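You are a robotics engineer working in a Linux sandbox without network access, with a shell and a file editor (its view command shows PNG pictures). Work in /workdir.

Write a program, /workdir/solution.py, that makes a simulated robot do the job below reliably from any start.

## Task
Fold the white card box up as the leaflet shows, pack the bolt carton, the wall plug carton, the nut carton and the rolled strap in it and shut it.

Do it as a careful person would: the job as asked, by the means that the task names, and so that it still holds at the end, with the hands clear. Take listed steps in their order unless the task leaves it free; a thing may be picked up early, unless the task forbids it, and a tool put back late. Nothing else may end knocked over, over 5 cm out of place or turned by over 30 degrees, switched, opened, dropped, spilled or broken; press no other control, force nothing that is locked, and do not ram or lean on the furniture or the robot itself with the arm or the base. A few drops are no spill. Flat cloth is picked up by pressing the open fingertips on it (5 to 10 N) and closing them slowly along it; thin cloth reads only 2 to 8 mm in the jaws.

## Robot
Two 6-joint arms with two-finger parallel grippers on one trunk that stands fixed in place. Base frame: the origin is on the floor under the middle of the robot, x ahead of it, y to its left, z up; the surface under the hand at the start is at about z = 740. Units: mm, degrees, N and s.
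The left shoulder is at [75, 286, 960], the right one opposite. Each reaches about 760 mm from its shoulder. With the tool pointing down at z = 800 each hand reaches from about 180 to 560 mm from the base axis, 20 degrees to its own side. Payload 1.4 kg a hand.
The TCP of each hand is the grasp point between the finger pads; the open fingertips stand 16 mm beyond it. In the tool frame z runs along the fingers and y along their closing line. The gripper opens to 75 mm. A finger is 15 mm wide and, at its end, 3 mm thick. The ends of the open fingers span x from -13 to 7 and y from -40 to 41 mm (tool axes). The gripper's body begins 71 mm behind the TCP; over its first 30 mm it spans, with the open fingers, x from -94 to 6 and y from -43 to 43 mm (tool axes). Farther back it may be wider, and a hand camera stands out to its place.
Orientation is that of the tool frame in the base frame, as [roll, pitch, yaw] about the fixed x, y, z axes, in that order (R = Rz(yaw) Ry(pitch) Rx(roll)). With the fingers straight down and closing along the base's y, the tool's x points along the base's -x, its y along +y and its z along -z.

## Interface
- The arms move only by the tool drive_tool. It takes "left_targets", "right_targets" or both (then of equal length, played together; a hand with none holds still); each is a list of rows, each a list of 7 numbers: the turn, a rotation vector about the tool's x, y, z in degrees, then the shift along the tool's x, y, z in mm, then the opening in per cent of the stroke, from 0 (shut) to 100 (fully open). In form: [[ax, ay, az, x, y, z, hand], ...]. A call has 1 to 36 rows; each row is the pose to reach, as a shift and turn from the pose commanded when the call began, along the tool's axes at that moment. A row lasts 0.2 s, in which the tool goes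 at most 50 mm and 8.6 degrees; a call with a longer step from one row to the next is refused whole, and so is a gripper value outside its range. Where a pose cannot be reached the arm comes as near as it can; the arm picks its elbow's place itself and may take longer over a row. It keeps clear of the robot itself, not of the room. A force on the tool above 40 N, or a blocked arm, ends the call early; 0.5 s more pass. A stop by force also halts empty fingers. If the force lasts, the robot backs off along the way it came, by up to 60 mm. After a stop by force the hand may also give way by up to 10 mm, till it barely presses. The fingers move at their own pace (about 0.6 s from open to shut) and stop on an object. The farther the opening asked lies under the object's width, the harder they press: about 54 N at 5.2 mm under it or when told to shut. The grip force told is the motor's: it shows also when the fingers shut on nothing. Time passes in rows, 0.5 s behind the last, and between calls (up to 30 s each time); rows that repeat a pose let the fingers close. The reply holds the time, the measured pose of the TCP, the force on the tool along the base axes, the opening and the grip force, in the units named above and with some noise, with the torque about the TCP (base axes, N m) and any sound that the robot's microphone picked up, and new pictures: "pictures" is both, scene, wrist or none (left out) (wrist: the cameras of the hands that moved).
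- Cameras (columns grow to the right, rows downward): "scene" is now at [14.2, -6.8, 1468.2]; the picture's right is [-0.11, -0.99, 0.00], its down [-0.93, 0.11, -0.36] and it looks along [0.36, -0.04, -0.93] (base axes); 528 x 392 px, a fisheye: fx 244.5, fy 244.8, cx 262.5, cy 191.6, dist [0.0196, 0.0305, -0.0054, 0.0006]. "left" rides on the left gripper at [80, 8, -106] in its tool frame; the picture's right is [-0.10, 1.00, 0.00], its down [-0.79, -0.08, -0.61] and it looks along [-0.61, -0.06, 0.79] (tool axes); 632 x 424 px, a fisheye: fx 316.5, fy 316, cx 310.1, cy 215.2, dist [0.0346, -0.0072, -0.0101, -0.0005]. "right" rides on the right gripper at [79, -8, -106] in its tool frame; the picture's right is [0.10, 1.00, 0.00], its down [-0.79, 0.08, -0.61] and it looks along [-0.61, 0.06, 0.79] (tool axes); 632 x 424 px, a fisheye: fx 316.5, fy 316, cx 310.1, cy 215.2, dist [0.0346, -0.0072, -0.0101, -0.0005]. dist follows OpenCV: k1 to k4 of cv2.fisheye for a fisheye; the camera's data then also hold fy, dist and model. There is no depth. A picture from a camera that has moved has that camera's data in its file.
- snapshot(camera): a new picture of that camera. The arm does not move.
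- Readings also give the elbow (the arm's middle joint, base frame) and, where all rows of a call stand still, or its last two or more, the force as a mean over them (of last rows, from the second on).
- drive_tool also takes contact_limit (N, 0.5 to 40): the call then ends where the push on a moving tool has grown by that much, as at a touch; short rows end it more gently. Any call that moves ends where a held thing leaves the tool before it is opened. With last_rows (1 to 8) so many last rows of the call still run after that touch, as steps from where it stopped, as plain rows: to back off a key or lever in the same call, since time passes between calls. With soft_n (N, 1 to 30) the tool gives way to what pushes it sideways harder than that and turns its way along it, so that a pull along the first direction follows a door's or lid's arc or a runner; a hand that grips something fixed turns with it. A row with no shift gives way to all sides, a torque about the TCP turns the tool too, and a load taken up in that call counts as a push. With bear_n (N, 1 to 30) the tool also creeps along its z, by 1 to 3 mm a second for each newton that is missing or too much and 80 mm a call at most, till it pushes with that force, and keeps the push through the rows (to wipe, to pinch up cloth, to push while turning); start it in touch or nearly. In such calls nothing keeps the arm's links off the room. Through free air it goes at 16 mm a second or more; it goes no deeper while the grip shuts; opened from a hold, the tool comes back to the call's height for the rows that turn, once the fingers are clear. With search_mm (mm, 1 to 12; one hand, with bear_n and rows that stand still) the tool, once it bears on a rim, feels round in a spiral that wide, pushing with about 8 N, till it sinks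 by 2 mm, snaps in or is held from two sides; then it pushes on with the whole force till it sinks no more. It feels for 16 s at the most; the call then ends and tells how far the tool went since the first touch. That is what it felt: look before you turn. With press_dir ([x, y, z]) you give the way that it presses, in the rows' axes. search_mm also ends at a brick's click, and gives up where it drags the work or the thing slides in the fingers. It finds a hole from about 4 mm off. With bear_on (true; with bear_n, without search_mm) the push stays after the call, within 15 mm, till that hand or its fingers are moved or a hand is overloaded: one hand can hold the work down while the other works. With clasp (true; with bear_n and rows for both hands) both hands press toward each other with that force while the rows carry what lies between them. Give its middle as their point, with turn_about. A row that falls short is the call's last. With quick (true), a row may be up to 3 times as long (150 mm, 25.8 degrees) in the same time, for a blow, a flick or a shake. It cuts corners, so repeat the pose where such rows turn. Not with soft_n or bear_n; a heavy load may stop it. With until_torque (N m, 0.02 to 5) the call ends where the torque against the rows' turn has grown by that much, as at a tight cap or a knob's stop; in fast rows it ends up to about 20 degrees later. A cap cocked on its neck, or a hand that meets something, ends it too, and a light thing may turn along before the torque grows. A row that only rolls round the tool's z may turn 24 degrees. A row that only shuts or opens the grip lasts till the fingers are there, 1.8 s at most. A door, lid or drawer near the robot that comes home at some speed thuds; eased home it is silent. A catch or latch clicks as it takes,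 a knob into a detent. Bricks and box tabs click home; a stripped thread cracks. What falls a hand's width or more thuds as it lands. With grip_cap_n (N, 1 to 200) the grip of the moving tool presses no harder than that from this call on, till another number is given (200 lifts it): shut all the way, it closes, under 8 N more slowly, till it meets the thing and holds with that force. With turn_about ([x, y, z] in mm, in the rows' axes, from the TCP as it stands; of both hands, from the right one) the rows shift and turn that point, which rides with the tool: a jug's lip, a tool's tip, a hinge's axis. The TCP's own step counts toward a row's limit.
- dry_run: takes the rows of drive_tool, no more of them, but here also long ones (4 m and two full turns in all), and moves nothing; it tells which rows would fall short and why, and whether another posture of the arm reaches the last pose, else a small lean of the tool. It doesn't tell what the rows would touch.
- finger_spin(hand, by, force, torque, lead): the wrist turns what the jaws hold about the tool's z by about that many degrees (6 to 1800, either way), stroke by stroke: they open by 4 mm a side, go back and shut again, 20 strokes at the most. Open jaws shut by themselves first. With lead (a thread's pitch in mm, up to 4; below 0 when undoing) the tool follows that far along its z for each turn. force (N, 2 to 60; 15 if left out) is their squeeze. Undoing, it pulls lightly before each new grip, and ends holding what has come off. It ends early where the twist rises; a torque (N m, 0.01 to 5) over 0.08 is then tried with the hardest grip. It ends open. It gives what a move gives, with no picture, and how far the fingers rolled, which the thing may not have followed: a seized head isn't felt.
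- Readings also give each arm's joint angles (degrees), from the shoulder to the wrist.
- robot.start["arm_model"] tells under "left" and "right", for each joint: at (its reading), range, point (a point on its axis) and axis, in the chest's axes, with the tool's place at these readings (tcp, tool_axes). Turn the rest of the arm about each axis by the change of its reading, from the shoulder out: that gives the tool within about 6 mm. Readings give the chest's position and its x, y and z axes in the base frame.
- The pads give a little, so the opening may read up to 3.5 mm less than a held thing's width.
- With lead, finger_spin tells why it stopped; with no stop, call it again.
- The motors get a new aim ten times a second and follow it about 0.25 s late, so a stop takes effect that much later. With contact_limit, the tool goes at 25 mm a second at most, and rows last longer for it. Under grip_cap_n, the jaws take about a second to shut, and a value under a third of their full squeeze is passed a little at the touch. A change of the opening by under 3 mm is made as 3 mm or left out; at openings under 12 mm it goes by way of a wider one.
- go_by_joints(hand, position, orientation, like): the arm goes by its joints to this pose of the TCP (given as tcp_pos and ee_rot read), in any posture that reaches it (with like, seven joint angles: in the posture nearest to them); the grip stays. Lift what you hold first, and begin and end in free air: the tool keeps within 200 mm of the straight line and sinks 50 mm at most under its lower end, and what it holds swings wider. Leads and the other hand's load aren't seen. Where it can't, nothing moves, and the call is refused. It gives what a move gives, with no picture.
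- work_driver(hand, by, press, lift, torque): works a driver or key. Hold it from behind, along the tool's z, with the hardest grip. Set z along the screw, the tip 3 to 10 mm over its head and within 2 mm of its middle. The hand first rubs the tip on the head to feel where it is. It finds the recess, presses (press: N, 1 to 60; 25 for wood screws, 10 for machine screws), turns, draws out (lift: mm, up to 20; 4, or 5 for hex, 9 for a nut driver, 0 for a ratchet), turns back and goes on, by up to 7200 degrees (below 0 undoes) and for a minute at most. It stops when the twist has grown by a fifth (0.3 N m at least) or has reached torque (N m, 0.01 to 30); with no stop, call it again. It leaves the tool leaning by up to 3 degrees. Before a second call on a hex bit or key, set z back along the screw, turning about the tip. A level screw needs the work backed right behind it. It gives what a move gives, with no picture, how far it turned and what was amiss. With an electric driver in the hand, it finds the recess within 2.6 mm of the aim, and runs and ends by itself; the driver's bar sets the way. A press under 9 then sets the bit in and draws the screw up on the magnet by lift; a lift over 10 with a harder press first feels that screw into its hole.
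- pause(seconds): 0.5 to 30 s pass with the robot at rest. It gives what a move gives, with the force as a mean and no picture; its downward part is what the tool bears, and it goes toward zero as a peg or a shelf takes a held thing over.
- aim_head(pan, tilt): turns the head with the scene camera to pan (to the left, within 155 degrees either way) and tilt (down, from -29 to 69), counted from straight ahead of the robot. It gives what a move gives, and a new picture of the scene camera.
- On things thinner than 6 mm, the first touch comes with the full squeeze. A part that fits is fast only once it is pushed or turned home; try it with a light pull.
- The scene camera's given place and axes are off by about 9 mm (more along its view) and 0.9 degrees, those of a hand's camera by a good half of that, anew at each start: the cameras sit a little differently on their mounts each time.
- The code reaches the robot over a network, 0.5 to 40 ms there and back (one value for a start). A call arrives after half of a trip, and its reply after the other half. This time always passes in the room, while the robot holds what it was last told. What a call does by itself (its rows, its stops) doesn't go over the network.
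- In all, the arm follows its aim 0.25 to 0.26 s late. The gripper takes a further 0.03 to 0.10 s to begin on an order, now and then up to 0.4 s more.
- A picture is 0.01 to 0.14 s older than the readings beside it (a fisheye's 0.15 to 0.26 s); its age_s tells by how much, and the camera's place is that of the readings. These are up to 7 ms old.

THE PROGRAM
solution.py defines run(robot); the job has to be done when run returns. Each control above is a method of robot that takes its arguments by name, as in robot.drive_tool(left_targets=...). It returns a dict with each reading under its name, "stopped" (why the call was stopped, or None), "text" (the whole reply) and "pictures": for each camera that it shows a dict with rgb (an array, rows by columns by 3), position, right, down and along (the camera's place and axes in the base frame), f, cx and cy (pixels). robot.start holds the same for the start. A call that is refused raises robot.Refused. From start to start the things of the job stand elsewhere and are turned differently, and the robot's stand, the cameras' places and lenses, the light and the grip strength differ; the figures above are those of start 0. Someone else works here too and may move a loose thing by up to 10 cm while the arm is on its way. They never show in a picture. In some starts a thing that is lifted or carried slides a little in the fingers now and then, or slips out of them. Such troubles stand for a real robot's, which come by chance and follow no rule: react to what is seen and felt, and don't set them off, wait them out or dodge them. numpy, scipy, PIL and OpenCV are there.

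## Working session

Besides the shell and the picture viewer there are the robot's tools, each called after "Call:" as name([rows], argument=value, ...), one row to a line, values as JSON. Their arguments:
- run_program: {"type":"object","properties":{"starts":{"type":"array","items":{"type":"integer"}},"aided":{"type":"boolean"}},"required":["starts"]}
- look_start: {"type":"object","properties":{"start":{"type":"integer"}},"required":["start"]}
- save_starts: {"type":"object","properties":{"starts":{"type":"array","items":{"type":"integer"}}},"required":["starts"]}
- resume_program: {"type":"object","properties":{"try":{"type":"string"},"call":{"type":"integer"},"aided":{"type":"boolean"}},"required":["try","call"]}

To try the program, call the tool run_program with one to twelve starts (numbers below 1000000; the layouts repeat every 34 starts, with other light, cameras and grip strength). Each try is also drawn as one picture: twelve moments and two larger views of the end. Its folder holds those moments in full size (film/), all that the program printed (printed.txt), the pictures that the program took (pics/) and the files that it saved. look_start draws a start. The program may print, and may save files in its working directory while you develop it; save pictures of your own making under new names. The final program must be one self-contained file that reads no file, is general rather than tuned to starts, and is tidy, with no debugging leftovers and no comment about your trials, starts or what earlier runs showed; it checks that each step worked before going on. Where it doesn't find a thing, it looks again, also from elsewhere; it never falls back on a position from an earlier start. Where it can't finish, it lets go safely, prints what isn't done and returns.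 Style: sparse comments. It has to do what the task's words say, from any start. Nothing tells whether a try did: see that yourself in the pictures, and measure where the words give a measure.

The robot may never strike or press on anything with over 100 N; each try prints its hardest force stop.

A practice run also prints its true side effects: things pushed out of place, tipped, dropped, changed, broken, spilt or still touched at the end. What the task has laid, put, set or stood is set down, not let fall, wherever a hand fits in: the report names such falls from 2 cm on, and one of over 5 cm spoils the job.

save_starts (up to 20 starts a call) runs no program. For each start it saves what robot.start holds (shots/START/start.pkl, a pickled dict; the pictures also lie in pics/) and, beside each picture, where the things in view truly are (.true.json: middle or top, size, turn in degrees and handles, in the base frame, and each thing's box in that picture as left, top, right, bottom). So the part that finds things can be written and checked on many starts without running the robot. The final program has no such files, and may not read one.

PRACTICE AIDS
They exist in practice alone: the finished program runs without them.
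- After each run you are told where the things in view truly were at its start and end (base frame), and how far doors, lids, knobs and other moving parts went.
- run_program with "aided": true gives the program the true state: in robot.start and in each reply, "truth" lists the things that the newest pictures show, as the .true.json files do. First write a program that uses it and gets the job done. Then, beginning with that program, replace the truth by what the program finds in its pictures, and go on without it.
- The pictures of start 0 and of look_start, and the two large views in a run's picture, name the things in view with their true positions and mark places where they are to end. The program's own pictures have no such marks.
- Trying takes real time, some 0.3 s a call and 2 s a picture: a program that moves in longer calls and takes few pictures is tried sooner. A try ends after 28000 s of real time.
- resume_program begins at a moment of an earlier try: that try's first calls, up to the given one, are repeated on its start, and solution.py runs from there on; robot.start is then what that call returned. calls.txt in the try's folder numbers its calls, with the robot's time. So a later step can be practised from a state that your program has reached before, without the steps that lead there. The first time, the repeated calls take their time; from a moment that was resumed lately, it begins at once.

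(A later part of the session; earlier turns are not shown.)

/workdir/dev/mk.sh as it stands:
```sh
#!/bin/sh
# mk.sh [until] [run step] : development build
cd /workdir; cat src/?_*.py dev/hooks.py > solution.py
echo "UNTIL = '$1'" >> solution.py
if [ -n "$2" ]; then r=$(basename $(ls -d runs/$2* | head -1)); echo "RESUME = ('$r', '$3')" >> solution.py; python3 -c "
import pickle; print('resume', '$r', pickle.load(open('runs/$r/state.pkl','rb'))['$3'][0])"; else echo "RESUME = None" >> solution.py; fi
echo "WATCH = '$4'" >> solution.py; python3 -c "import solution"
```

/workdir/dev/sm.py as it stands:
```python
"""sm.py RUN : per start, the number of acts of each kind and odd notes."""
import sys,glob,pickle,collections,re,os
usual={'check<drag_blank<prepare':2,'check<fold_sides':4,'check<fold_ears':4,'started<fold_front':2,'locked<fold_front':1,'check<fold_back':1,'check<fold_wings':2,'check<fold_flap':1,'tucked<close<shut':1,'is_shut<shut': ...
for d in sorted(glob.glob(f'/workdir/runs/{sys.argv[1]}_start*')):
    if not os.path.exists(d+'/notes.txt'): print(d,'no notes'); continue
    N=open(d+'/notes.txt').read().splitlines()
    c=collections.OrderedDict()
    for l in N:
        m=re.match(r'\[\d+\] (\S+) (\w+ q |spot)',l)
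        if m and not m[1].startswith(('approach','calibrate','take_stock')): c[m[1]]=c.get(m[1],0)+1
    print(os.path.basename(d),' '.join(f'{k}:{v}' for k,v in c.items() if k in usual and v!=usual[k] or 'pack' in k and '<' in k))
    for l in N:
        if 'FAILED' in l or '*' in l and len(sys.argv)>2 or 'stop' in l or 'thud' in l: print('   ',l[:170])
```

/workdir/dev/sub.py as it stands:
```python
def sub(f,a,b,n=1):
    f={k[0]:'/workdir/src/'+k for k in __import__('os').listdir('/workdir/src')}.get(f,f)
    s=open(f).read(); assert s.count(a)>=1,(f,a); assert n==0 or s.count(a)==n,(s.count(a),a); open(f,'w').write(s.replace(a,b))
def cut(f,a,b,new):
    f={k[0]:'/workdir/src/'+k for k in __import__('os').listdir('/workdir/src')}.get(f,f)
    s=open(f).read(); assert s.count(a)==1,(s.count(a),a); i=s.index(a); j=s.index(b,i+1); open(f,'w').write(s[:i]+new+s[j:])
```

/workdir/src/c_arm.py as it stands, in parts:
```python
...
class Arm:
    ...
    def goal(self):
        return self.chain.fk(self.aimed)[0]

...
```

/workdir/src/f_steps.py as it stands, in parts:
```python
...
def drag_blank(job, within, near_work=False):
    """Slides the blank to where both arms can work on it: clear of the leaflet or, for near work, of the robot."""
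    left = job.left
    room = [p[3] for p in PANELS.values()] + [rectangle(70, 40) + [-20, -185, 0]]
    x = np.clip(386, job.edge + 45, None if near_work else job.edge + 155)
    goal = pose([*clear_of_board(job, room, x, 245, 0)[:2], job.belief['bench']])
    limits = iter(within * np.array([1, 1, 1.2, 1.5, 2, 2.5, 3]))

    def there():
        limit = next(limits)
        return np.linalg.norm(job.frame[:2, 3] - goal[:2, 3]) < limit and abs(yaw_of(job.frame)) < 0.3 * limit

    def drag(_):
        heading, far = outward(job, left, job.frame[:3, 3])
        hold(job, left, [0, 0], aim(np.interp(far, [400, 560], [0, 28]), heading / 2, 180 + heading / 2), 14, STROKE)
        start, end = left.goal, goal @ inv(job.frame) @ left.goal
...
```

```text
truly, parts that move: white card box left front ear turns from 90 (shut) to 0 (open) degrees: -0 at the start, -10.6 to 151.3 on the way, 89.6 at the end; white card box left side turns from 90 (shut) to 0 (open) degrees: 0 at the start, 0 to 139.8 on the way, 89.5 at the end; white card box front wall turns from 90 (shut) to 0 (open) degrees: -0 at the start, -4.1 to 90.5 on the way, 89.5 at the end; white card box wall top turns from 90 (shut) to 0 (open) degrees: -0 at the start, -0.3 to 97.1 on the way, 86.7 at the end; white card box inner wall turns from 90 (shut) to 0 (open) degrees: -0 at the start, -0 to 109.2 on the way, 92.5 at the end; white card box left back ear turns from 90 (shut) to 0 (open) degrees: 0 at the start, -10.6 to 151.7 on the way, 89.8 at the end; white card box left lid wing turns from 90 (shut) to 0 (open) degrees: 0 at the start, 0 to 144.7 on the way, 88 at the end; white card box lid flap turns from 90 (shut) to 0 (open) degrees: 0 at the start, -13.3 to 109.8 on the way, 86.8 at the end
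all steps done

start 310: the program ran to its end; ended at 841 s after 387 calls; force stops 1, the hardest at 40 N; side effects: none; picture: runs/108_start310/film.png
truly, at the start (base frame, mm): white card box middle [415.0, 117.0, 741.0], turned 2.0 degrees; bolt carton middle [552.0, -265.0, 763.0], turned -107.0 degrees; white card box inside top [414.0, 119.0, 743.0], turned 2.0 degrees; wall plug carton middle [476.0, -264.0, 763.0], turned -107.0 degrees; nut carton middle [422.0, -195.0, 763.0], turned -107.0 degrees; rolled strap middle [342.0, -250.0, 763.0], turned -107.0 degrees; white card box left side middle [287.0, 112.0, 741.0], turned to 0.0 degrees (shut 90.0, open 0.0); white card box left front ear middle [291.0, 9.0, 741.0], turned to -0.0 degrees (shut 90.0, open 0.0); white card box front wall middle [419.0, 14.0, 741.0], turned to -0.0 degrees (shut 90.0, open 0.0); white card box wall top middle [420.0, -16.0, 741.0], turned to -0.0 degrees (shut 90.0, open 0.0); white card box left back ear middle [282.0, 214.0, 741.0], turned to 0.0 degrees (shut 90.0, open 0.0); white card box inner wall middle [422.0, -45.0, 741.0], turned to -0.0 degrees (shut 90.0, open 0.0); wax pad middle [330.0, -488.0, 750.0], turned -90.0 degrees; white card box back wall middle [410.0, 221.0, 741.0], turned to -0.0 degrees (shut 90.0, open 0.0); wax tin lid middle [370.0, -560.0, 746.0], turned -90.0 degrees; wax tin middle [370.0, -415.0, 761.0], turned -90.0 degrees
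truly, at the end (base frame, mm): wax pad middle [330.0, -488.0, 750.0], turned -90.0 degrees; wax tin lid middle [370.0, -560.0, 746.0], turned -90.0 degrees; wax tin middle [370.0, -415.0, 761.0], turned -90.0 degrees; white card box back wall middle [391.0, 250.0, 768.0], turned to 89.0 degrees (shut 90.0, open 0.0); duster middle [570.0, -496.0, 762.0], its own corners [[646.0, -574.0, 741.0], [677.0, -462.0, 743.0], [523.0, -438.0, 741.0], [498.0, -629.0, 741.0]], 28% lying open; fittings board middle [451.0, -235.0, 746.0], turned -107.0 degrees; white card box left lid wing middle [301.0, 167.0, 772.0], turned to 88.0 degrees (shut 90.0, open 0.0); white card box lid middle [398.0, 179.0, 793.0], turned to 92.5 degrees (shut 90.0, open 0.0); white card box left side middle [297.0, 163.0, 768.0], turned to 89.5 degrees (shut 90.0, open 0.0); white card box right side middle [500.0, 183.0, 768.0], turned to 89.5 degrees (shut 90.0, open 0.0)
truly, parts that move: white card box left side turns from 90 (shut) to 0 (open) degrees: 0 at the start, 0 to 140 on the way, 89.5 at the end; white card box left front ear turns from 90 (shut) to 0 (open) degrees: -0 at the start, -11.1 to 151.7 on the way, 89.6 at the end; white card box front wall turns from 90 (shut) to 0 (open) degrees: -0 at the start, -3.8 to 90.5 on the way, 89.5 at the end; white card box wall top turns from 90 (shut) to 0 (open) degrees: -0 at the start, -0.1 to 97.5 on the way, 87.1 at the end; white card box left back ear turns from 90 (shut) to 0 (open) degrees: 0 at the start, -11.1 to 152.2 on the way, 90.5 at the end; white card box inner wall turns from 90 (shut) to 0 (open) degrees: -0 at the start, -0 to 109.6 on the way, 92.2 at the end; white card box back wall turns from 90 (shut) to 0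 (open) degrees: -0 at the start, -1.4 to 90.5 on the way, 89 at the end; white card box lid flap turns from 90 (shut) to 0 (open) degrees: 0 at the start, -12.1 to 107.9 on the way, 87.5 at the end
all steps done

start 311: the program ran to its end; ended at 844 s after 392 calls; force stops 0; side effects: none; picture: runs/108_start311/film.png
truly, at the start (base frame, mm): white card box middle [474.0, 98.0, 741.0], turned 15.0 degrees; bolt carton middle [614.0, -214.0, 763.0], turned -92.0 degrees; white card box inside top [473.0, 99.0, 743.0], turned 15.0 degrees; wall plug carton middle [540.0, -232.0, 763.0], turned -92.0 degrees; nut carton middle [470.0, -179.0, 763.0], turned -92.0 degrees; rolled strap middle [406.0, -252.0, 763.0], turned -92.0 degrees; white card box left side middle [350.0, 64.0, 741.0], turned to 0.0 degrees (shut 90.0, open 0.0); white card box left back ear middle [323.0, 163.0, 741.0], turned to 0.0 degrees (shut 90.0, open 0.0); white card box left front ear middle [378.0, -35.0, 741.0], turned to -0.0 degrees (shut 90.0, open 0.0); white card box left lid wing middle [307.0, 264.0, 741.0], turned to 0.0 degrees (shut 90.0, open 0.0); white card box back wall middle [447.0, 197.0, 741.0], turned to -0.0 degrees (shut 90.0, open 0.0); white card box front wall middle [501.0, -2.0, 741.0], turned to -0.0 degrees (shut 90.0, open 0.0); wax tin middle [420.0, -365.0, 761.0], turned -90.0 degrees; fittings board middle [509.0, -211.0, 746.0], turned -92.0 degrees; white card box lid middle [421.0, 292.0, 741.0], turned to 0.0 degrees (shut 90.0, open 0.0); white card box wall top middle [509.0, -31.0, 741.0], turned to -0.0 degrees (shut 90.0, open 0.0)
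truly, at the end (base frame, mm): wax pad middle [380.0, -438.0, 750.0], turned -90.0 degrees; wax tin lid middle [420.0, -510.0, 746.0], turned -90.0 degrees; wax tin middle [420.0, -365.0, 761.0], turned -90.0 degrees; white card box back wall middle [404.0, 246.0, 768.0], turned to 89.1 degrees (shut 90.0, open 0.0); duster middle [620.0, -446.0, 762.0], its own corners [[696.0, -524.0, 741.0], [727.0, -412.0, 743.0], [573.0, -388.0, 741.0], [548.0, -579.0, 741.0]], 28% lying open; white card box left lid wing middle [313.0, 163.0, 773.0], turned to 88.0 degrees (shut 90.0, open 0.0); white card box lid middle [410.0, 175.0, 793.0], turned to 92.2 degrees (shut 90.0, open 0.0); white card box left side middle [310.0, 159.0, 768.0], turned to 89.4 degrees (shut 90.0, open 0.0); fittings board middle [509.0, -211.0, 746.0], turned -92.0 degrees; white card box right side middle [512.0, 179.0, 768.0], turned to 89.4 degrees (shut 90.0, open 0.0)
truly, parts that move: white card box left side turns from 90 (shut) to 0 (open) degrees: 0 at the start, 0 to 140.6 on the way, 89.4 at the end; white card box left back ear turns from 90 (shut) to 0 (open) degrees: 0 at the start, -12.3 to 152.4 on the way, 90.8 at the end; white card box left front ear turns from 90 (shut) to 0 (open) degrees: -0 at the start, -12.3 to 151.5 on the way, 89.6 at the end; white card box left lid wing turns from 90 (shut) to 0 (open) degrees: 0 at the start, 0 to 144.4 on the way, 88 at the end; white card box back wall turns from 90 (shut) to 0 (open) degrees: -0 at the start, -1.4 to 90.5 on the way, 89.1 at the end; white card box front wall turns from 90 (shut) to 0 (open) degrees: -0 at the start, -5.2 to 90.5 on the way, 89.5 at the end; white card box lid turns from 90 (shut) to 0 (open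) degrees: 0 at the start, -3.2 to 92.2 on the way, 92.2 at the end; white card box wall top turns from 90 (shut) to 0 (open) degrees: -0 at the start, -0.1 to 97.2 on the way, 86.7 at the end
all steps done
```

```bash
cd /workdir; python3 dev/sm.py 108 | cut -c1-230; grep -n -A32 "== fold_front" runs/108_start307/notes.txt | head -48 | cut -c1-200
```

```text
108_start300 check<fold_sides:6 search_item<pack:7 check<pack:6 carry<pack:4 pull<carry<pack:1 is_shut<shut:2
108_start301 started<fold_front:3 search_item<pack:5 check<pack:6 carry<pack:4 pull<carry<pack:1 is_shut<shut:2
    [203]   !! roll_front<roll<fold_front stopped in row 10 (right hand): the held thing left the tool; the commanded pose is now the measured one
    [404]   !! press_lid<close<shut stopped in row 14 (left hand): the held thing left the tool; the commanded pose is now the measured one
108_start302 started<fold_front:3 search_item<pack:5 check<pack:5 carry<pack:4 is_shut<shut:2
108_start303 check<fold_wings:3 search_item<pack:5 carry<pack:4 check<pack:4 is_shut<shut:2
108_start304 search_item<pack:5 carry<pack:4 check<pack:6 pull<carry<pack:1 is_shut<shut:2
108_start305 check<drag_blank<prepare:4 check<fold_ears:6 locked<fold_front:2 search_item<pack:5 carry<pack:4 check<pack:5 pull<carry<pack:1 is_shut<shut:2
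    [250]   !! roll_front<roll<fold_front stopped in row 4 (right hand): the held thing left the tool; the commanded pose is now the measured one
108_start306 check<fold_sides:5 search_item<pack:5 check<pack:6 carry<pack:4 pull<carry<pack:1 is_shut<shut:2
108_start307 check<fold_sides:5 search_item<pack:5 carry<pack:4 check<pack:5 pull<carry<pack:1 is_shut<shut:2
    [92]   !! hold<fold_sides stopped in row 9 (right hand): the force on the tool passed its limit at 40 N (the readings are from after the stop); the commanded pose is now 
    [193] FAILED Failed('the right arm cannot reach [373. 231. 802.]') 
    [204] FAILED Failed('the right arm cannot reach [373. 240. 802.]') 
    [215] FAILED Failed('the right arm cannot reach [373. 250. 804.]') 
    [373]   !! lower<carry<pack stopped in row 8 (right hand): the force on the tool changed by as much as was asked; the commanded pose now lies on the row's line, as far al
    [395]   !! lower<carry<pack stopped in row 8 (right hand): the force on the tool changed by as much as was asked; the commanded pose now lies on the row's line, as far al
108_start308 check<drag_blank<prepare:1 search_item<pack:5 carry<pack:4 check<pack:5 pull<carry<pack:1 is_shut<shut:2
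    [178]   !! roll_front<roll<fold_front stopped in row 5 (right hand): the held thing left the tool; the commanded pose is now the measured one
    [339]   !! lower<carry<pack stopped in row 8 (right hand): the force on the tool changed by as much as was asked; the commanded pose now lies on the row's line, as far al
108_start309 check<drag_blank<prepare:1 search_item<pack:5 carry<pack:4 check<pack:8 pull<carry<pack:3 is_shut<shut:2
    [291]   !! lower<carry<pack stopped in row 8 (right hand): the force on the tool changed by as much as was asked; the commanded pose now lies on the row's line, as far al
    [386]   !! tuck_flap<close<shut stopped in row 15 (right hand): the held thing left the tool; the commanded pose is now the measured one
108_start310 check<fold_sides:5 search_item<pack:5 carry<pack:4 check<pack:4 is_shut<shut:2
    [94]   !! wait<hold<fold_sides stopped (right hand): the force on the tool passed its limit at 40 N (the readings are from after the stop); the commanded pose is now the 
    [347]   !! lower<carry<pack stopped in row 8 (right hand): the force on the tool changed by as much as was asked; the commanded pose now lies on the row's line, as far al
108_start311 check<drag_blank<prepare:3 search_item<pack:5 carry<pack:4 check<pack:5 pull<carry<pack:1 is_shut<shut:2
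54:[165] == fold_front clock 333.2
55-[168] approach<hold<pin_floor l q 47 0.86 [393 292   1   0] err [-9.9  8.5  1.3  0. ]
56-[172] approach<catch<lift_front r q 39 0.70 [393 294   2   0] err [-9.6 10.3  1.6  0. ]
57-[173]   LOW elbow/gap/limit/plate/block lift_front<start<fold_front right [22.6 76.2 20.6 66.  47.6] [47.9 72.7 22.6 64.9 71.9 50.4]
58-[176] started<fold_front r q 47 0.74 [394 295   2   0] err [-8.9 11.   1.8  0. ] wall=22(17) top=3(11)*
59-[187] started<fold_front r q 27 0.55 [394 295   2   0] err [-9.4 11.3  1.8  0. ] wall=9(8) top=49(51)
60-[189] approach<hold<pin_floor l q 47 0.69 [394 295   2   0] err [-9.3 11.   1.6  0. ]
61-[193] FAILED Failed('the right arm cannot reach [373. 231. 802.]') 
62:[197] == fold_front clock 398.3
63-[200] approach<hold<pin_floor ls q 65 0.69 [392 305   3   0] err [-11.2  11.5   2.6  -0. ] top=52(51)
64-[204] FAILED Failed('the right arm cannot reach [373. 240. 802.]') 
65:[208] == fold_front clock 427.8
66-[211] approach<hold<pin_floor ls q 63 0.64 [392 314   2   0] err [-11.5  12.3   2.3  -0. ]
67-[215] FAILED Failed('the right arm cannot reach [373. 250. 804.]') 
68:[219] == fold_front clock 457.3
69-[223] approach<hold<drag ls q 39 0.62 [394 322   3   0] err [-10.9  12.2   1.8  -0. ]
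70-[231] check<drag_blank<fold_front ls q 68 0.74 [387 284   0   0] err [-9.1  9.1  1.8  0. ]
71-[233] approach<hold<pin_floor l q 50 0.72 [387 285   0   0] err [-9.1 10.2  1.5  0. ]
72-[237]   LOW elbow/gap/limit/plate/block roll_front<roll<fold_front right [15.9 44.7 13.9 33.5 26.5] [ 65.3  85.5  15.9  58.6 128.2  59.5]
73-[245] approach<lock_tabs<roll l q 13 0.42 [388 283  -1   0] err [-6.6 10.8  1.5 -1. ] wall=90(90) top=74(72) inner=105(108) ns=80(88)* fs=82(88)*
74-[248]   !! grip<lock_tabs<roll heard: click, click
75-[252]   LOW elbow/gap/limit/plate/block roll<fold_front right [ 29.5  17.2  27.2  19.  156.1] [ 67.   70.9  29.5  60.8 129.4  61.7]
76-[254]   LOW elbow/gap/limit/plate/block travel<locked<fold_front right [ 29.3  56.8  27.   20.9 143.1] [50.5 46.  63.5 47.2 82.9 42.4]
77-[257] locked<fold_front rs q 67 0.68 [385 283   0   0] err [-9.6 11.2  1.7 -0. ] wall=87(90) top=87(89) inner=92(90) ns=89(89) fs=90(89)
78-[258] == fold_back clock 545.0
79-[261] approach<take_wall<hand_over ls q 42 0.57 [386 281   0   0] err [-9.5  9.4  1.7 -0. ]
80-[267] hand_over<fold_back l q 31 0.58 [422 193  -1   0] err [-6.9  8.6  1.4 -0. ]
81-[270] approach<take_wall<seize r q 55 0.77 [424 194  -1   0] err [-4.9  9.6  1.2 -0. ]
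82-[283] check<fold_back slr q 53 0.70 [424 193  -2  -1] err [-8.2 10.4  0.2 -0.7] back=38
83-[284] == fold_wings clock 604.7
84-[288] fold_wings sr q 46 0.66 [406 213  60  19] err [-7.1 11.5  0.5 -0.5]
85-[291] approach<fold_wing<fold_wings l q 26 0.78 [405 213  59  19] err [-7.2 11.2  0.3 -0.3] nw=3(0)
86-[300] check<fold_wings ls q 46 0.55 [404 213  59  20] err [-7.9 12.3  1.2  0.7] lid=-3(-2) nw=87(84)
87-[302] approach<fold_wing<fold_wings l q 28 0.69 [403 213  59  20] err [-8.6 12.1  1.4  0.7]
88-[311] check<fold_wings ls q 90 0.79 [403 213  60  20] err [-8.1 10.9  1.6  0.1] fw=84(85)
89-[313] == fold_flap clock 681.3
90-[316] fold_flap sr q 63 0.82 [418 216  29  -1] err [-7.4 12.1  0.8 -0.8] lid=-0(-1)
91-[318] approach<bend_flap<fold_flap l q 27 0.57 [418 215  29  -1] err [-7.4 10.7  0.7 -0.6]
92-[330] check<fold_flap ls q 73 0.67 [417 214  29   0] err [-7.   9.4  1.7 -1.4] back=32 lid=24(24) flap=58(58)
93-[331] == pack clock 726.0
94-[336] pack rs q 81 0.74 [386 159  37   0] err [-7.3  9.8  1.7 -0. ]
95-[337] search_item<pack spot bolt carton scene [618. -99. 755.] ('err', array([-6.5, 18.1,  2.6]), 7, 'tilt', 0)
96-[338] search_item<pack spot wall plug carton scene False False
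97-[340] search_item<pack spot wall plug carton scene [ 549. -102.  755.] ('err', array([-0.8, 14.6,  2.6]), 0, 'tilt', 0)
98-[341] search_item<pack spot nut carton scene [492. -35. 755.] ('err', array([-2.2, 13.8,  2.6]), 2, 'tilt', 0)
99-[342] search_item<pack spot rolled strap scene [416. -93. 755.] ('err', array([ 1.2, 10.7,  2.6]), -74, 'tilt', 0)
100-[344] hover<pick_up<carry spot rolled strap right [412. -95. 755.] ('err', array([-2.8,  9.5,  2.6]), -74, 'tilt', 0)
```

```bash
cd /workdir; sed -n 1,54p runs/108_start307/notes.txt | grep -v calibrate | cut -c1-170; for d in runs/108_*; do echo -n "$d "; grep -m1 "approach<catch<lift_front" $d/notes.txt | cut -c1-110;  grep "LOW" $d/notes.txt | grep -E "roll_front|lift_front" | cut -c1-130; done
```

```text
[0] == survey clock 0.0
[6] take_stock<survey spot bolt carton scene [ 605. -108.  752.] ('err', array([-19.6,   8.6,  -0.2]), 5, 'tilt', 0)
[6] take_stock<survey spot wall plug carton scene [ 535. -110.  752.] ('err', array([-14.6,   7.2,  -0.2]), -2, 'tilt', 0)
[6] take_stock<survey spot nut carton scene [481. -42. 752.] ('err', array([-13.2,   7.1,  -0.2]), -2, 'tilt', 0)
[6] take_stock<survey spot rolled strap scene [405. -98. 752.] ('err', array([-9.8,  6.1, -0.2]), -74, 'tilt', 0)
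[6] == prepare clock 8.4
[21] approach<hold<drag l q 27 0.87 [428 240   1   0] err [-11.3   2.    0.2  -0. ]
[28] check<drag_blank<prepare ls q 62 0.89 [395 267   0   0] err [-11.2   2.    0.1  -0. ]
[30] approach<hold<drag l q 26 0.87 [394 267   0   0] err [-11.5   2.1   0.   -0. ]
[37] check<drag_blank<prepare ls q 62 0.89 [388 273   0   0] err [-11.4   1.4  -0.2   0. ]
[64] prepare s q 27 0.87 [389 280   1   0] err [-9.9  7.8  0.9  0. ]
[65] take_stock<prepare spot bolt carton scene [ 616. -100.  755.] ('err', array([-8.6, 16.7,  3. ]), 5, 'tilt', 0)
[65] take_stock<prepare spot wall plug carton scene [ 548. -102.  755.] ('err', array([-2.2, 14.6,  3. ]), 0, 'tilt', 0)
[65] take_stock<prepare spot nut carton scene [490. -37. 755.] ('err', array([-3.6, 11.7,  3. ]), 2, 'tilt', 0)
[65] take_stock<prepare spot rolled strap scene [415. -93. 755.] ('err', array([-0.2, 10.7,  3. ]), -74, 'tilt', 0)
[65] == fold_sides clock 106.2
[68] approach<hold<fold_sides r q 26 0.97 [389 280   1   0] err [-9.6  8.5  0.8  0. ]
[72] approach<catch<lift_side l q 22 0.70 [389 281   1   0] err [-10.    8.3   0.5   0. ]
[76] check<fold_sides l q 25 0.77 [389 282   1   0] err [-11.    8.2   1.5   0. ] ns=36(34)
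[79] approach<hold<fold_sides r q 22 0.90 [388 284   1   0] err [-11.8  10.4   1.8   0. ]
[87] check<fold_sides l q 39 0.76 [390 285   1   0] err [-11.1   9.1   1.5   0. ] ns=82(81)
[91] approach<hold<fold_sides r q 25 0.94 [391 286   1   0] err [-10.1  10.2   1.6   0. ]
[92]   !! hold<fold_sides stopped in row 9 (right hand): the force on the tool passed its limit at 40 N (the readings are from after the stop); the commanded pose is now 
[95] check<fold_sides l q 45 0.74 [392 286   1   0] err [-11.2   8.4   1.7   0. ]
[98] approach<hold<fold_sides r q 26 1.00 [392 288   1   0] err [-11.4  10.1   1.7   0. ]
[103] approach<catch<lift_side l q 27 0.83 [394 288   1   0] err [-10.6   8.1   1.6   0. ]
[104]   LOW elbow/gap/limit/plate/block lift_side<fold_sides left [65.9  9.2 14.4 66.  66.9] [  3.7  51.2  73.9  67.6  87.9 -83.7]
[107] check<fold_sides l q 29 0.77 [395 288   1   0] err [-9.3  7.3  0.9  0. ] fs=19(18)
[110] approach<hold<fold_sides r q 27 1.00 [394 291   1   0] err [-10.2  11.    1.    0. ]
[118] check<fold_sides l q 36 0.57 [394 292   1   0] err [-8.7  9.6  1.2  0. ] fs=81(82)
[120] == fold_ears clock 221.1
[122] approach<hold<fold_ears r q 33 0.76 [394 294   1   0] err [-9.1 11.5  1.2  0. ]
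[122]   LOW elbow/gap/limit/plate/block hold<fold_ears right [ 95.9 235.8  56.8  66.  -12. ] [37.  59.1 97.3 -3.5 69.4 57. ]
[126] approach<fold_ear<fold_ears l q 57 0.80 [394 293   1   0] err [-8.6 11.3  1.2  0. ]
[134] check<fold_ears l q 42 0.70 [393 292   1   0] err [-9.7  7.9  1.3  0. ] fbe=87(88)
[136] approach<fold_ear<fold_ears l q 50 0.64 [394 291   2   0] err [-9.2  7.3  1.5  0. ]
[144] check<fold_ears l q 29 0.70 [393 291   2   0] err [-9.9  6.8  1.6  0. ] ffe=90(88)
[146] approach<fold_ear<fold_ears l q 40 0.91 [393 292   1   0] err [-9.9  7.8  1.4  0. ]
[154] check<fold_ears l q 77 0.91 [393 293   1   0] err [-9.8  8.8  1.5  0. ] nbe=89(88)
[156] approach<fold_ear<fold_ears l q 26 0.65 [393 292   2   0] err [-10.4   8.5   1.5   0. ]
[164] check<fold_ears l q 62 0.81 [393 292   2   0] err [-9.8  8.   1.6  0. ] nfe=90(88)
[165] == fold_front clock 333.2
runs/108_start300 [187] approach<catch<lift_front r q 39 0.66 [392 251   1   0] err [-3.5 -5.8 -1.2 -0. ] ffe=92(88)
runs/108_start301 [174] approach<catch<lift_front r q 39 0.70 [387 247   0   0] err [  4.4 -13.8  -3.7  -0. ]
runs/108_start302 [185] approach<catch<lift_front r q 43 0.77 [363 251   1   0] err [ 6.3 -6.4 -1.2  0. ]
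runs/108_start303 [165] approach<catch<lift_front r q 39 0.73 [393 251  -1   0] err [-11.2   6.8   1.2  -0. ]
runs/108_start304 [176] approach<catch<lift_front r q 40 0.76 [367 256   0   0] err [-0.1  7.4  1.4 -0. ]
runs/108_start305 [216] approach<catch<lift_front r q 38 0.74 [387 255  -3   0] err [  8.8 -10.6  -1.9  -0. ]
runs/108_start306 [176] approach<catch<lift_front r q 40 0.72 [387 245  -1   0] err [-4.3  2.8  0.5 -0. ]
runs/108_start307 [172] approach<catch<lift_front r q 39 0.70 [393 294   2   0] err [-9.6 10.3  1.6  0. ]
[173]   LOW elbow/gap/limit/plate/block lift_front<start<fold_front right [22.6 76.2 20.6 66.  47.6] [47.9 72.7 22.6 64.9 71.9 50.
[237]   LOW elbow/gap/limit/plate/block roll_front<roll<fold_front right [15.9 44.7 13.9 33.5 26.5] [ 65.3  85.5  15.9  58.6 128.2
runs/108_start308 [155] approach<catch<lift_front r q 47 0.80 [393 261   3   0] err [-19.5  13.9   2.4   0.1]
runs/108_start309 [158] approach<catch<lift_front r q 46 0.79 [400 251   1   0] err [-1.3 -2.1  0.1  0. ]
runs/108_start310 [174] approach<catch<lift_front r q 43 0.78 [391 254   3   0] err [11.2 -2.1 -0.  -0. ]
runs/108_start311 [175] approach<catch<lift_front r q 32 0.65 [390 255   2   0] err [-0.4 -2.4 -0.1 -0. ]
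```

```bash
cd /workdir; cat dev/fake.py | head -70
```

```text
"""Kinematic stand-in for the robot: fake.py layouts... ; checks reach and clearances offline."""
import sys,pickle,os,inspect,numpy as np
sys.path.insert(0,'/workdir')
import solution as S
from scipy.spatial.transform import Rotation as Rot
if os.environ.get('TRUE'): S.SOFT[:]=0; S.FLEX[:]=0
LY=pickle.load(open('/workdir/dev/layouts.pkl','rb'))
class Fake:
    class Refused(Exception): pass
    def __init__(s,n=0):
        s.start=pickle.load(open(f'/workdir/shots/{n}/start.pkl','rb')); s.r=dict(s.start); s.r['text']=''; s.r['pictures']={}; s.r['stopped']=None
        s.ch={h:S.Chain(s.start,h) for h in S.HANDS}; s.q={h:s.ch[h].at for h in S.HANDS}; s.cmd={h:S.read_pose(s.r,h) for h in S.HANDS}
    def drive_tool(s,**k):
        for h in S.HANDS:
            rows=k.get(h+'_targets')
            if not rows: continue
            assert len(rows)<=36,len(rows)
            A=s.cmd[h]
            for w in rows:
                T=A@S.pose(w[3:6],S.rot(w[:3])); s.q[h],e=s.ch[h].ik(T,s.q[h])
            s.cmd[h]=T; s.r=dict(s.r); g=w[6]*.75; at=S.where()
            s.r[h+'_opening']=9 if 2<g<7 else 22 if 'carry' in at and round(g)==15 else g
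            s.r[h+'_tcp_pos']=T[:3,3]; s.r[h+'_ee_rot']=Rot.from_matrix(T[:3,:3]).as_euler('xyz',degrees=True); s.r[h+'_joint angles']=np.insert(s.q[h],2,0)
        return s.r
    def __getattr__(s,n): return lambda **k:s.r
def after(name,effect):
    f=getattr(S,name)
    def dev_g(job,*a,**k):
        r=f(job,*a,**k); effect(job,*a); return r
    setattr(S,name,dev_g)
def put(job,**k):
    for n,v in k.items(): job.belief[n.replace('_',' ')]=v
after('lift_side',lambda j,a,s,*_: put(j,**{'near_side' if s<0 else 'far_side':24}))
after('bend_side',lambda j,a,s,*_: put(j,**{'near_side' if s<0 else 'far_side':84}))
after('fold_ear',lambda j,a,s,t,side,ear: put(j,**{ear:88}))
after('lift_front',lambda j,*_: put(j,wall=15)); after('crease_top',lambda j,*_: put(j,top=55,wall=13))
after('lock_tabs',lambda j,*_: setattr(j,'clicks',j.clicks+2))
after('fold_wing',lambda j,a,s,w,*_: put(j,**{w:85})); after('bend_flap',lambda j,*_: put(j,back=32,lid=25,flap=56)); after('tuck_flap',lambda j,*_: put(j,lid=80,flap=92)); after('press_lid',lambda j,*_: put(j,lid=92,flap=88))
S.Job.look=lambda *a,**k:None; S.Job.view=lambda *a:None; S.Belief.fit_fingers=lambda *a:None; S.Job.spot=lambda *a:True
after('roll_front',lambda j,*_: put(j,top=72,inner=106)); S.take_stock=lambda job:None
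def survey(job):
    t=LY[N]; b=t['white card box']; job.belief['box']=[*b['centre'][:2],b['yaw']]
    for a in job.arms: job.park(a)
    job.edge=t['edge'] or 210; job.board=S.pose([*t['fittings board']['centre'][:2],752],S.rz(t['fittings board']['yaw']))
    for k in S.ITEMS: job.items[k]=S.pose([*t[k]['centre'][:2],752],S.rz(t[k]['yaw']))
S.STEPS[0]=(survey,''); S.RESUME=None; S.UNTIL=''; S.save=lambda:None
if __name__=='__main__':
    for N in map(int,sys.argv[1:]):
        os.makedirs(f'/tmp/fk/{N}',exist_ok=True); os.chdir(f'/tmp/fk/{N}'); print('layout',N,LY[N]['edge'],end=': ')
        S.run(Fake(N)); W={}
        for l in open('notes.txt'):
            if 'LOW' in l:
                k=tuple(l.split()[3:5]); v=np.array(l.split('[')[2].split(']')[0].split(),float); W[k]=np.minimum(W.get(k,v),v)
            elif 'FAILED' in l: print(l[:200],end='')
        for k,v in W.items(): print('  ',*k,*[f'{n}={x:.0f}' for n,x,m in zip('elbow gap limit plate block'.split(),v,[30,15,1,4,3]) if x<m],flush=True)
```

```bash
cd /workdir; python3 - <<'E'
exec(open('dev/sub.py').read())
sub('src/f_steps.py',"""    limits = iter(within * np.array([1, 1, 1.2, 1.5, 2, 2.5, 3]))
""","""    # Far to the left the right arm has little reach to spare.
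    limits = iter(np.clip(286 - goal[1, 3], 9, within) * np.array([1, 1, 1.2, 1.5, 2, 2.5, 3]))
""")
E
grep -E "fold_ear|fold_front|roll|drag" runs/108_start305/notes.txt | cut -c1-170; grep -E "fold_sides|side" runs/108_start300/notes.txt | grep check| cut -c1-150;  grep -E "pack|pull" runs/108_start309/notes.txt | tail -n +6 | cut -c1-150
```

```text
[6] take_stock<survey spot rolled strap scene [ 393. -116.  755.] ('err', array([-10.6,   8.5,   3. ]), -81, 'tilt', 0)
[21] approach<hold<drag l q 25 0.87 [459 272 -17   0] err [ 9.1 -2.1 -0.6 -0. ]
[28] check<drag_blank<prepare ls q 76 0.91 [407 258 -14   0] err [ 8.2 -2.  -0.2 -0. ]
[30] approach<hold<drag l q 24 0.85 [408 258 -14   0] err [ 8.5 -2.1 -0.2 -0. ]
[38] check<drag_blank<prepare ls q 68 0.90 [389 258  -9   0] err [ 9.6 -1.4  0.6 -0. ]
[40] approach<hold<drag l q 27 0.87 [389 257  -9   0] err [10.1 -1.7  0.7 -0. ]
[48] check<drag_blank<prepare ls q 59 0.91 [386 258  -6   0] err [10.1 -1.   0.5 -0. ]
[50] approach<hold<drag l q 26 0.87 [386 257  -6   0] err [10.2 -1.5  0.3 -0. ]
[58] check<drag_blank<prepare ls q 61 0.94 [388 257  -2   0] err [ 9.6 -1.2  0.5 -0. ]
[86] take_stock<prepare spot rolled strap scene [ 405. -131.  752.] ('err', array([ 0.9, -7. ,  0.1]), -81, 'tilt', 0)
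[112] approach<hold<drag l q 26 0.80 [392 249  -6   0] err [  9.2 -11.   -2.1  -0. ]
[120] check<drag_blank<fold_sides ls q 62 0.95 [388 251  -4   0] err [  9.7 -11.2  -1.8  -0. ]
[144] == fold_ears clock 264.6
[146] approach<hold<fold_ears r q 32 0.73 [389 255  -4   0] err [ 10.5 -10.1  -2.   -0. ]
[146]   LOW elbow/gap/limit/plate/block hold<fold_ears right [113.6 237.1  56.5  66.  -12. ] [ 38.7  51.4 114.9 -18.9  70.7  57.3]
[150] approach<fold_ear<fold_ears l q 49 0.76 [389 255  -4   0] err [10.3 -9.9 -1.8 -0. ]
[158] check<fold_ears l q 43 0.73 [389 254  -4   0] err [ 10.6 -11.   -1.6  -0. ] fbe=87(88)
[160] approach<fold_ear<fold_ears l q 41 0.55 [389 254  -4   0] err [ 11.  -11.5  -1.5  -0. ]
[168] check<fold_ears l q 31 0.74 [388 253  -4   0] err [  9.4 -12.1  -1.5  -0. ] ffe=90(88)
[170] approach<fold_ear<fold_ears l q 37 0.86 [386 255  -4   0] err [  7.2 -10.2  -1.8  -0. ]
[178] check<fold_ears l q 76 0.92 [387 255  -3   0] err [  9.3 -11.2  -2.5  -0. ] nbe=90(88)
[180] approach<fold_ear<fold_ears l q 23 0.59 [387 254  -3   0] err [  9.5 -11.7  -2.   -0. ]
[188] check<fold_ears l q 61 0.83 [388 254  -3   0] err [  9.8 -12.5  -2.1  -0. ] nfe=-0(88)*
[190] approach<fold_ear<fold_ears l q 18 0.46 [387 254  -3   0] err [  9.5 -12.4  -2.2  -0. ] nfe=-2(88)*
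[198] check<fold_ears l q 65 0.86 [387 253  -3   0] err [  8.6 -12.8  -2.2  -0. ] ns=70(69) nfe=3(88)*
[200] approach<fold_ear<fold_ears l q 21 0.53 [386 253  -3   0] err [  8.4 -12.6  -2.1  -0. ] nfe=3(88)*
[208] check<fold_ears l q 63 0.84 [388 253  -3   0] err [  9.6 -13.2  -2.1  -0. ] nfe=87(88)
[209] == fold_front clock 430.4
[220] started<fold_front r q 50 0.77 [388 256  -3   0] err [  9.5 -10.4  -1.9  -0. ] wall=23(20) top=0(6)*
[231] started<fold_front r q 25 0.51 [387 256  -3   0] err [10.5 -8.9 -2.2 -0. ] wall=9(8) top=51(52)
[246] locked<fold_front rs q 62 0.81 [386 253  -3   0] err [ 10. -11.  -2.  -0.] wall=53(52) inner=16(16) ns=79(81)
[250]   !! roll_front<roll<fold_front stopped in row 4 (right hand): the held thing left the tool; the commanded pose is now the measured one
[260] approach<lock_tabs<roll l q 16 0.55 [387 251  -2   0] err [ 10.9 -11.   -1.3  -1. ] wall=90(90) top=74(70) inner=105(110) ns=87(88) fs=87(88)
[263]   !! grip<lock_tabs<roll heard: click, click
[268]   !! roll<fold_front right hand out of reach, approached as far as the arm can: row 3 (row 3: the arm would meet the other arm; short by 4.0 mm and 0.0 degrees)
[273] locked<fold_front rs q 68 0.61 [386 253  -2   0] err [  9.8 -10.   -1.4  -0. ] top=90(90) inner=97(90)* ns=90(89) fs=92(89)
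[357] search_item<pack spot rolled strap scene [ 404. -131.  752.] ('err', array([-0.5, -7. , -0.4]), -81, 'tilt', 0)
[359] hover<pick_up<carry spot rolled strap right [ 400. -136.  752.] ('err', array([ -3.7, -11.8,  -0.4]), -81, 'tilt', 0)
[369] check<pack spot rolled strap right [437. 140. 743.] ('err', array([  4.1, -15. ,  -0.3]), 34, 'tilt', 0)
[77] check<fold_sides l q 26 0.78 [389 245   0   0] err [-6.4 -5.5 -1.5 -0. ] ns=40(36)
[88] check<fold_sides l q 38 0.73 [390 246   0   0] err [-6.1 -4.8 -0.8 -0. ] ns=79(79)
[100] check<fold_sides l q 32 0.73 [393 247   0   0] err [-2.6 -4.5 -1.7 -0. ] fs=28(14)*
[111] check<fold_sides l q 43 0.77 [392 248   0   0] err [-4.  -4.6 -0.7 -0. ] fs=3(11)*
[122] check<fold_sides l q 30 0.71 [394 248   0   0] err [-3.4 -6.5 -1.7 -0. ] fs=35(33)
[133] check<fold_sides l q 48 0.73 [393 251   1   0] err [-3.2 -4.7 -1.3 -0. ] fs=83(83)
[281] search_item<pack spot nut carton scene [ 597. -101.  752.] ('err', array([-1.9,  1.9,  0. ]), -4, 'tilt', 0)
[282] search_item<pack spot rolled strap scene [635. -12. 752.] ('err', array([-1.1,  2.5,  0. ]), 73, 'tilt', 0)
[290] carry<pack r q 51 0.62 [352  82  37   0] err [-3.1 -0.5 -0.3 -0. ]
[291]   !! lower<carry<pack stopped in row 8 (right hand): the force on the tool changed by as much as was asked; the commanded pose now lies on the r
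[294] check<pack spot bolt carton right [342.  42. 744.] ('err', array([-2.9, -1.5,  0.6]), 1, 'tilt', 0)
[297] hover<pull<carry spot wall plug carton right [514. -76. 752.] ('err', array([-1.6,  0.3,  0. ]), 1, 'tilt', 0)
[298]   LOW elbow/gap/limit/plate/block pull<carry<pack right [ 78.8 419.8  31.1  66.   -0.3] [18.  40.5 98.7 30.3 87.3 84. ]
[303] pull<carry<pack spot wall plug carton right [ 471. -109.  752.] ('err', array([ 0.3, -2.1,  0. ]), 1, 'tilt', 0)
[304] check<pack spot wall plug carton right [ 471. -109.  752.] ('err', array([ 0.3, -2.1,  0. ]), 1, 'tilt', 0)
[312] carry<pack r q 55 0.64 [352  81  37   0] err [-3.3 -1.5 -0.2 -0. ]
[316] check<pack spot wall plug carton right [292.  72. 743.] ('err', array([-1.5, -0.2,  0.2]), -1, 'tilt', 0)
[318] hover<pull<carry spot nut carton right [ 595. -103.  752.] ('err', array([-3.9, -0.1,  0. ]), 3, 'tilt', 0)
[318]   LOW elbow/gap/limit/plate/block pull<carry<pack right [ 71.6 501.7  28.6  66.   -1.5] [14.4 57.  74.3 24.8 86.4 88.1]
[319]   LOW elbow/gap/limit/plate/block pull<carry<pack right [ 74.6 448.3  30.9  66.   -2.5] [ 11.6  34.  116.7   7.4  85.2  83.9]
[324] pull<carry<pack spot nut carton right [ 487. -151.  752.] ('err', array([ 0.3, -2.5,  0. ]), 1, 'tilt', 0)
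[325] check<pack spot nut carton right [ 487. -151.  752.] ('err', array([ 0.3, -2.5,  0. ]), 1, 'tilt', 0)
[333] carry<pack r q 42 0.66 [351  82  37   0] err [-3.5 -1.3 -0.4  0. ]
[337] check<pack spot nut carton right [349. 117. 743.] ('err', array([-0.4, -0.3,  0.2]), 0, 'tilt', 0)
[339] hover<pull<carry spot rolled strap right [627. -13. 752.] ('err', array([-8.7,  1.3,  0. ]), 73, 'tilt', 0)
[339]   LOW elbow/gap/limit/plate/block pull<carry<pack right [ 63.4 464.8  27.7  66.   -3. ] [21.7 65.5 66.  12.6 85.7 88.2]
[340]   LOW elbow/gap/limit/plate/block pull<carry<pack right [ 66.3 409.3  30.6  66.   -4.4] [ 16.5  34.1 128.6 -17.1  82.5  83.3]
[345] pull<carry<pack spot rolled strap right [ 475. -113.  752.] ('err', array([-1.1, -3.1,  0. ]), 73, 'tilt', 0)
[346] check<pack spot rolled strap right [ 475. -113.  752.] ('err', array([-1.1, -3.1,  0. ]), 73, 'tilt', 0)
[353] check<pack spot rolled strap right [ 469. -114.  752.] ('err', array([-4.1, -1.9,  0. ]), 71, 'tilt', 0)
[360] carry<pack r q 34 0.60 [353  82  36   0] err [-2.2 -1.5 -0.6  0. ]
[364] check<pack spot rolled strap right [415.  95. 743.] ('err', array([-2.6, -4.4,  0.1]), 35, 'tilt', 0)
```

```bash
cd /workdir; sh dev/mk.sh; cat dev/vt2.py | head -60; cat dev/pv.py
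```

```text
"""offline vision tests on logged pictures"""
import sys,pickle,glob,time,numpy as np
exec(''.join(open(f).read() for f in sorted(glob.glob('/workdir/src/[a-e]_*.py'))))
np.set_printoptions(suppress=True,linewidth=190,precision=1)
SHORT = {'left side': 'near side', 'right side': 'far side', 'left front ear': 'near front ear', 'right front ear': 'far front ear', 'left back ear': 'near back ear', 'right back ear': 'far back ear', 'front wall': 'wall', 'wall top': 'top', 'inner wall': 'inner', 'back wall': 'back', 'lid': 'lid', 'lid flap': 'flap', 'left lid wing': 'near wing', 'right lid wing': 'far wing'}
DQ = {'left': np.array([-0.06, -0.1, 0.12, 0.46, 0.74, -0.88]), 'right': np.array([0.3, -0.02, -0.09, -0.62, 1.02, -1.68])}
MT = {'left':[1.11,-3.25,1.05,-0.1,-0.15,-0.2],'right':[-0.53,2.75,2.17,-0.38,-0.44,-0.51]}
class B0: pass
def setup(start=0):
    b=B0(); b.now=pickle.load(open(f'/workdir/shots/{start}/start.pkl','rb')); b.arms=[Arm(b,h) for h in HANDS]; return b
def truth(now):
    ang={SHORT[t['name'][15:]]:t['now'] for t in now.get('truth',[]) if 'now' in t and t['name'][15:] in SHORT}
    box=[t for t in now.get('truth',[]) if t['name']=='white card box']
    if not box: return None,ang
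    t=box[0]; F=pose(t['centre'],rz(t['yaw'])@rx(t['tilt']))@pose([0,0,-1.5]); G=F@inv(turn(PIVOT,ACROSS,t['tilt']))
    return np.array([*G[:2,3],t['yaw'],t['tilt']]),ang
def make_view(b,bel,cam,pic):
    v=View(pic,None if cam=='scene' else b.arms[HANDS.index(cam)]); bel.aim_view(v)
    v.mask(np.vstack([a.beads()+[0,0,0,4*(a is not v.arm)] for a in b.arms])); return v
def draw(v,bel,K=1.0,text=''):
    bel.aim_view(v)
    im=v.rgb[...,::-1].copy(); im[v.hidden>0]=im[v.hidden>0]*[1,0.7,1]; off=np.zeros(2)
    if not v.arm:
        off=np.clip(v.project(bel.frame[:3,3])-[105,70],0,[317,250]).astype(int); im=im[off[1]:off[1]+141,off[0]:off[0]+210]; K*=3
    im=cv2.resize(im,None,fx=K,fy=K,interpolation=cv2.INTER_AREA if K<1 else cv2.INTER_CUBIC)
    i,p,uv,t,n,sure=v.edges(bel.frame,bel.angles); s,st=v.contrast(uv,t,n,sure,1.5)
    for a,d,su,g in zip(uv-off,t,sure,np.nan_to_num(st).max(1)):
        col=((0,200,0) if su else (255,160,0)) if g>0.077 else ((0,0,255) if su else (0,160,255))
        cv2.line(im,tuple(np.int32(((a-d*.6+.5)*K-.5)*16)),tuple(np.int32(((a+d*.6+.5)*K-.5)*16)),col,1,cv2.LINE_AA,4)
    im=np.ascontiguousarray(im[::-1,::-1]) if v.arm else im
    cv2.putText(im,text,(3,14),0,0.5,(0,0,255),1); return im
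def montage(ims,w=3):
    H,W=max(i.shape[0] for i in ims),max(i.shape[1] for i in ims)
    ims=[np.pad(i,((0,H-i.shape[0]),(0,W-i.shape[1]),(0,0))) for i in ims]; w=min(w,len(ims))
    while len(ims)%w: ims.append(ims[0]*0)
    cv2.imwrite('/workdir/pics/m.png',np.vstack([np.hstack(ims[i:i+w]) for i in range(0,len(ims),w)]))
def old_logs(runs):
    b=setup(0)
    for run in runs:
        d=glob.glob(f'/workdir/runs/{run}*')[0]; L=pickle.load(open(d+'/log.pkl','rb')); st=pickle.load(open(d+'/state.pkl','rb'))
        ang=dict(st[max(k for k in st if k<L[0]['n'])]['ang'])
        for l in L:
            if not l['now']['pictures']: continue
            box,a=truth(l['now']); ang.update(a); b.now=l['now']
            for x in b.arms: x.zero=DQ[x.h]; x.drag=l['drag'][x.h]; x.push=l['push'][x.h]
            if box is not None: yield run,l['n'],b,box,dict(ang),*list(l['now']['pictures'].items())[0]
def known(box,ang,sb=(0.5,0.5,0.4),sa=0.7):
    bel=Belief(); bel.reset('box',box[:3],sb); bel.reset('bench',740,0.1); bel.reset('tilt',box[3],0.05+(box[3]>2))
    for h in HANDS: bel.reset(h+' zero',DQ[h],0.05); bel.reset(h+' mount',MT[h],[.3,.3,.3,.05,.05,.05])
    for k,x in ang.items(): bel.reset(k,x,sa)
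    return bel
"""pv.py run calls... : pictures of those calls with the belief of the following look drawn in"""
import sys
exec(open('/workdir/dev/vt2.py').read())
d=sorted(glob.glob(f'/workdir/runs/{sys.argv[1]}*'))[0]; L,K=pickle.load(open(d+'/log.pkl','rb')); ims=[]
for a in sys.argv[2:]:
    n=int(a.rstrip('r')); l=next(l for l in L if l['n']>=n and l['now'].get('pictures')); cam,pic=list(l['now']['pictures'].items())[0]
    k=next((k for k in K if k['n0']<l['n']<=k['n']),None)
    if k and not a.endswith('r'):
        s,x,P,arms=k['after'][:4]; b=B0(); b.now=s['now']; b.arms=[Arm(b,h) for h in HANDS]
        for u,w in zip(b.arms,arms): u.__dict__.update(w)
        bel=Belief(); bel.x,bel.P=x,P; ims.append(draw(make_view(b,bel,cam,pic),bel,1.0,f"{l['n']} {l['at']}"))
    else:
        im=pic['rgb'][...,::-1]
        if cam=='scene':
            c=Camera(pic); o=np.clip(c.project(l['frame'][:3,3])-[105,70],0,[317,250]).astype(int); im=cv2.resize(im[o[1]:o[1]+141,o[0]:o[0]+210],None,fx=3,fy=3,interpolation=cv2.INTER_CUBIC)
        else: im=im[::-1,::-1]
        im=im.copy(); cv2.putText(im,f"{l['n']} {l['at']}",(3,14),0,0.5,(0,0,255),1); ims.append(im)
montage(ims,2 if len(ims) in (2,4) else 3)
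```

```bash
cd /workdir; python3 dev/pv.py 108_start305 188 198 208 188r; grep -h "nfe=" runs/108_*/notes.txt | grep "check<fold_ears" | cut -c1-120
```

```text
[179] check<fold_ears l q 61 0.80 [391 251   1   0] err [-5.4 -6.2 -1.2 -0. ] nfe=88(88) ffe=92(88)
[166] check<fold_ears l q 60 0.80 [387 246   1   0] err [  4.3 -14.8  -3.2  -0. ] nfe=88(88)
[177] check<fold_ears l q 62 0.83 [363 249   1   0] err [ 5.9 -9.  -1.3  0. ] nfe=88(88)
[157] check<fold_ears l q 64 0.85 [392 249  -1   0] err [-11.9   5.    1.   -0. ] nfe=87(88)
[168] check<fold_ears l q 57 0.78 [366 254   0   0] err [-0.8  5.2  1.4 -0. ] nfe=87(88)
[188] check<fold_ears l q 61 0.83 [388 254  -3   0] err [  9.8 -12.5  -2.1  -0. ] nfe=-0(88)*
[198] check<fold_ears l q 65 0.86 [387 253  -3   0] err [  8.6 -12.8  -2.2  -0. ] ns=70(69) nfe=3(88)*
[208] check<fold_ears l q 63 0.84 [388 253  -3   0] err [  9.6 -13.2  -2.1  -0. ] nfe=87(88)
[168] check<fold_ears l q 63 0.82 [387 243   0   0] err [-4.   1.2  0.6 -0. ] nfe=90(88)
[164] check<fold_ears l q 62 0.81 [393 292   2   0] err [-9.8  8.   1.6  0. ] nfe=90(88)
[147] check<fold_ears l q 63 0.82 [387 261   4   0] err [-17.3   9.7   1.9   0.1] nfe=87(88)
[150] check<fold_ears l q 58 0.81 [400 249   1   0] err [-0.9 -3.8 -0.2  0. ] nfe=87(88)
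[166] check<fold_ears l q 61 0.82 [390 253   3   0] err [10.5 -3.1 -0.4 -0. ] nfe=88(88)
[167] check<fold_ears l q 63 0.84 [389 253   2   0] err [-0.5 -3.6 -0.2 -0. ] nfe=88(88)
```

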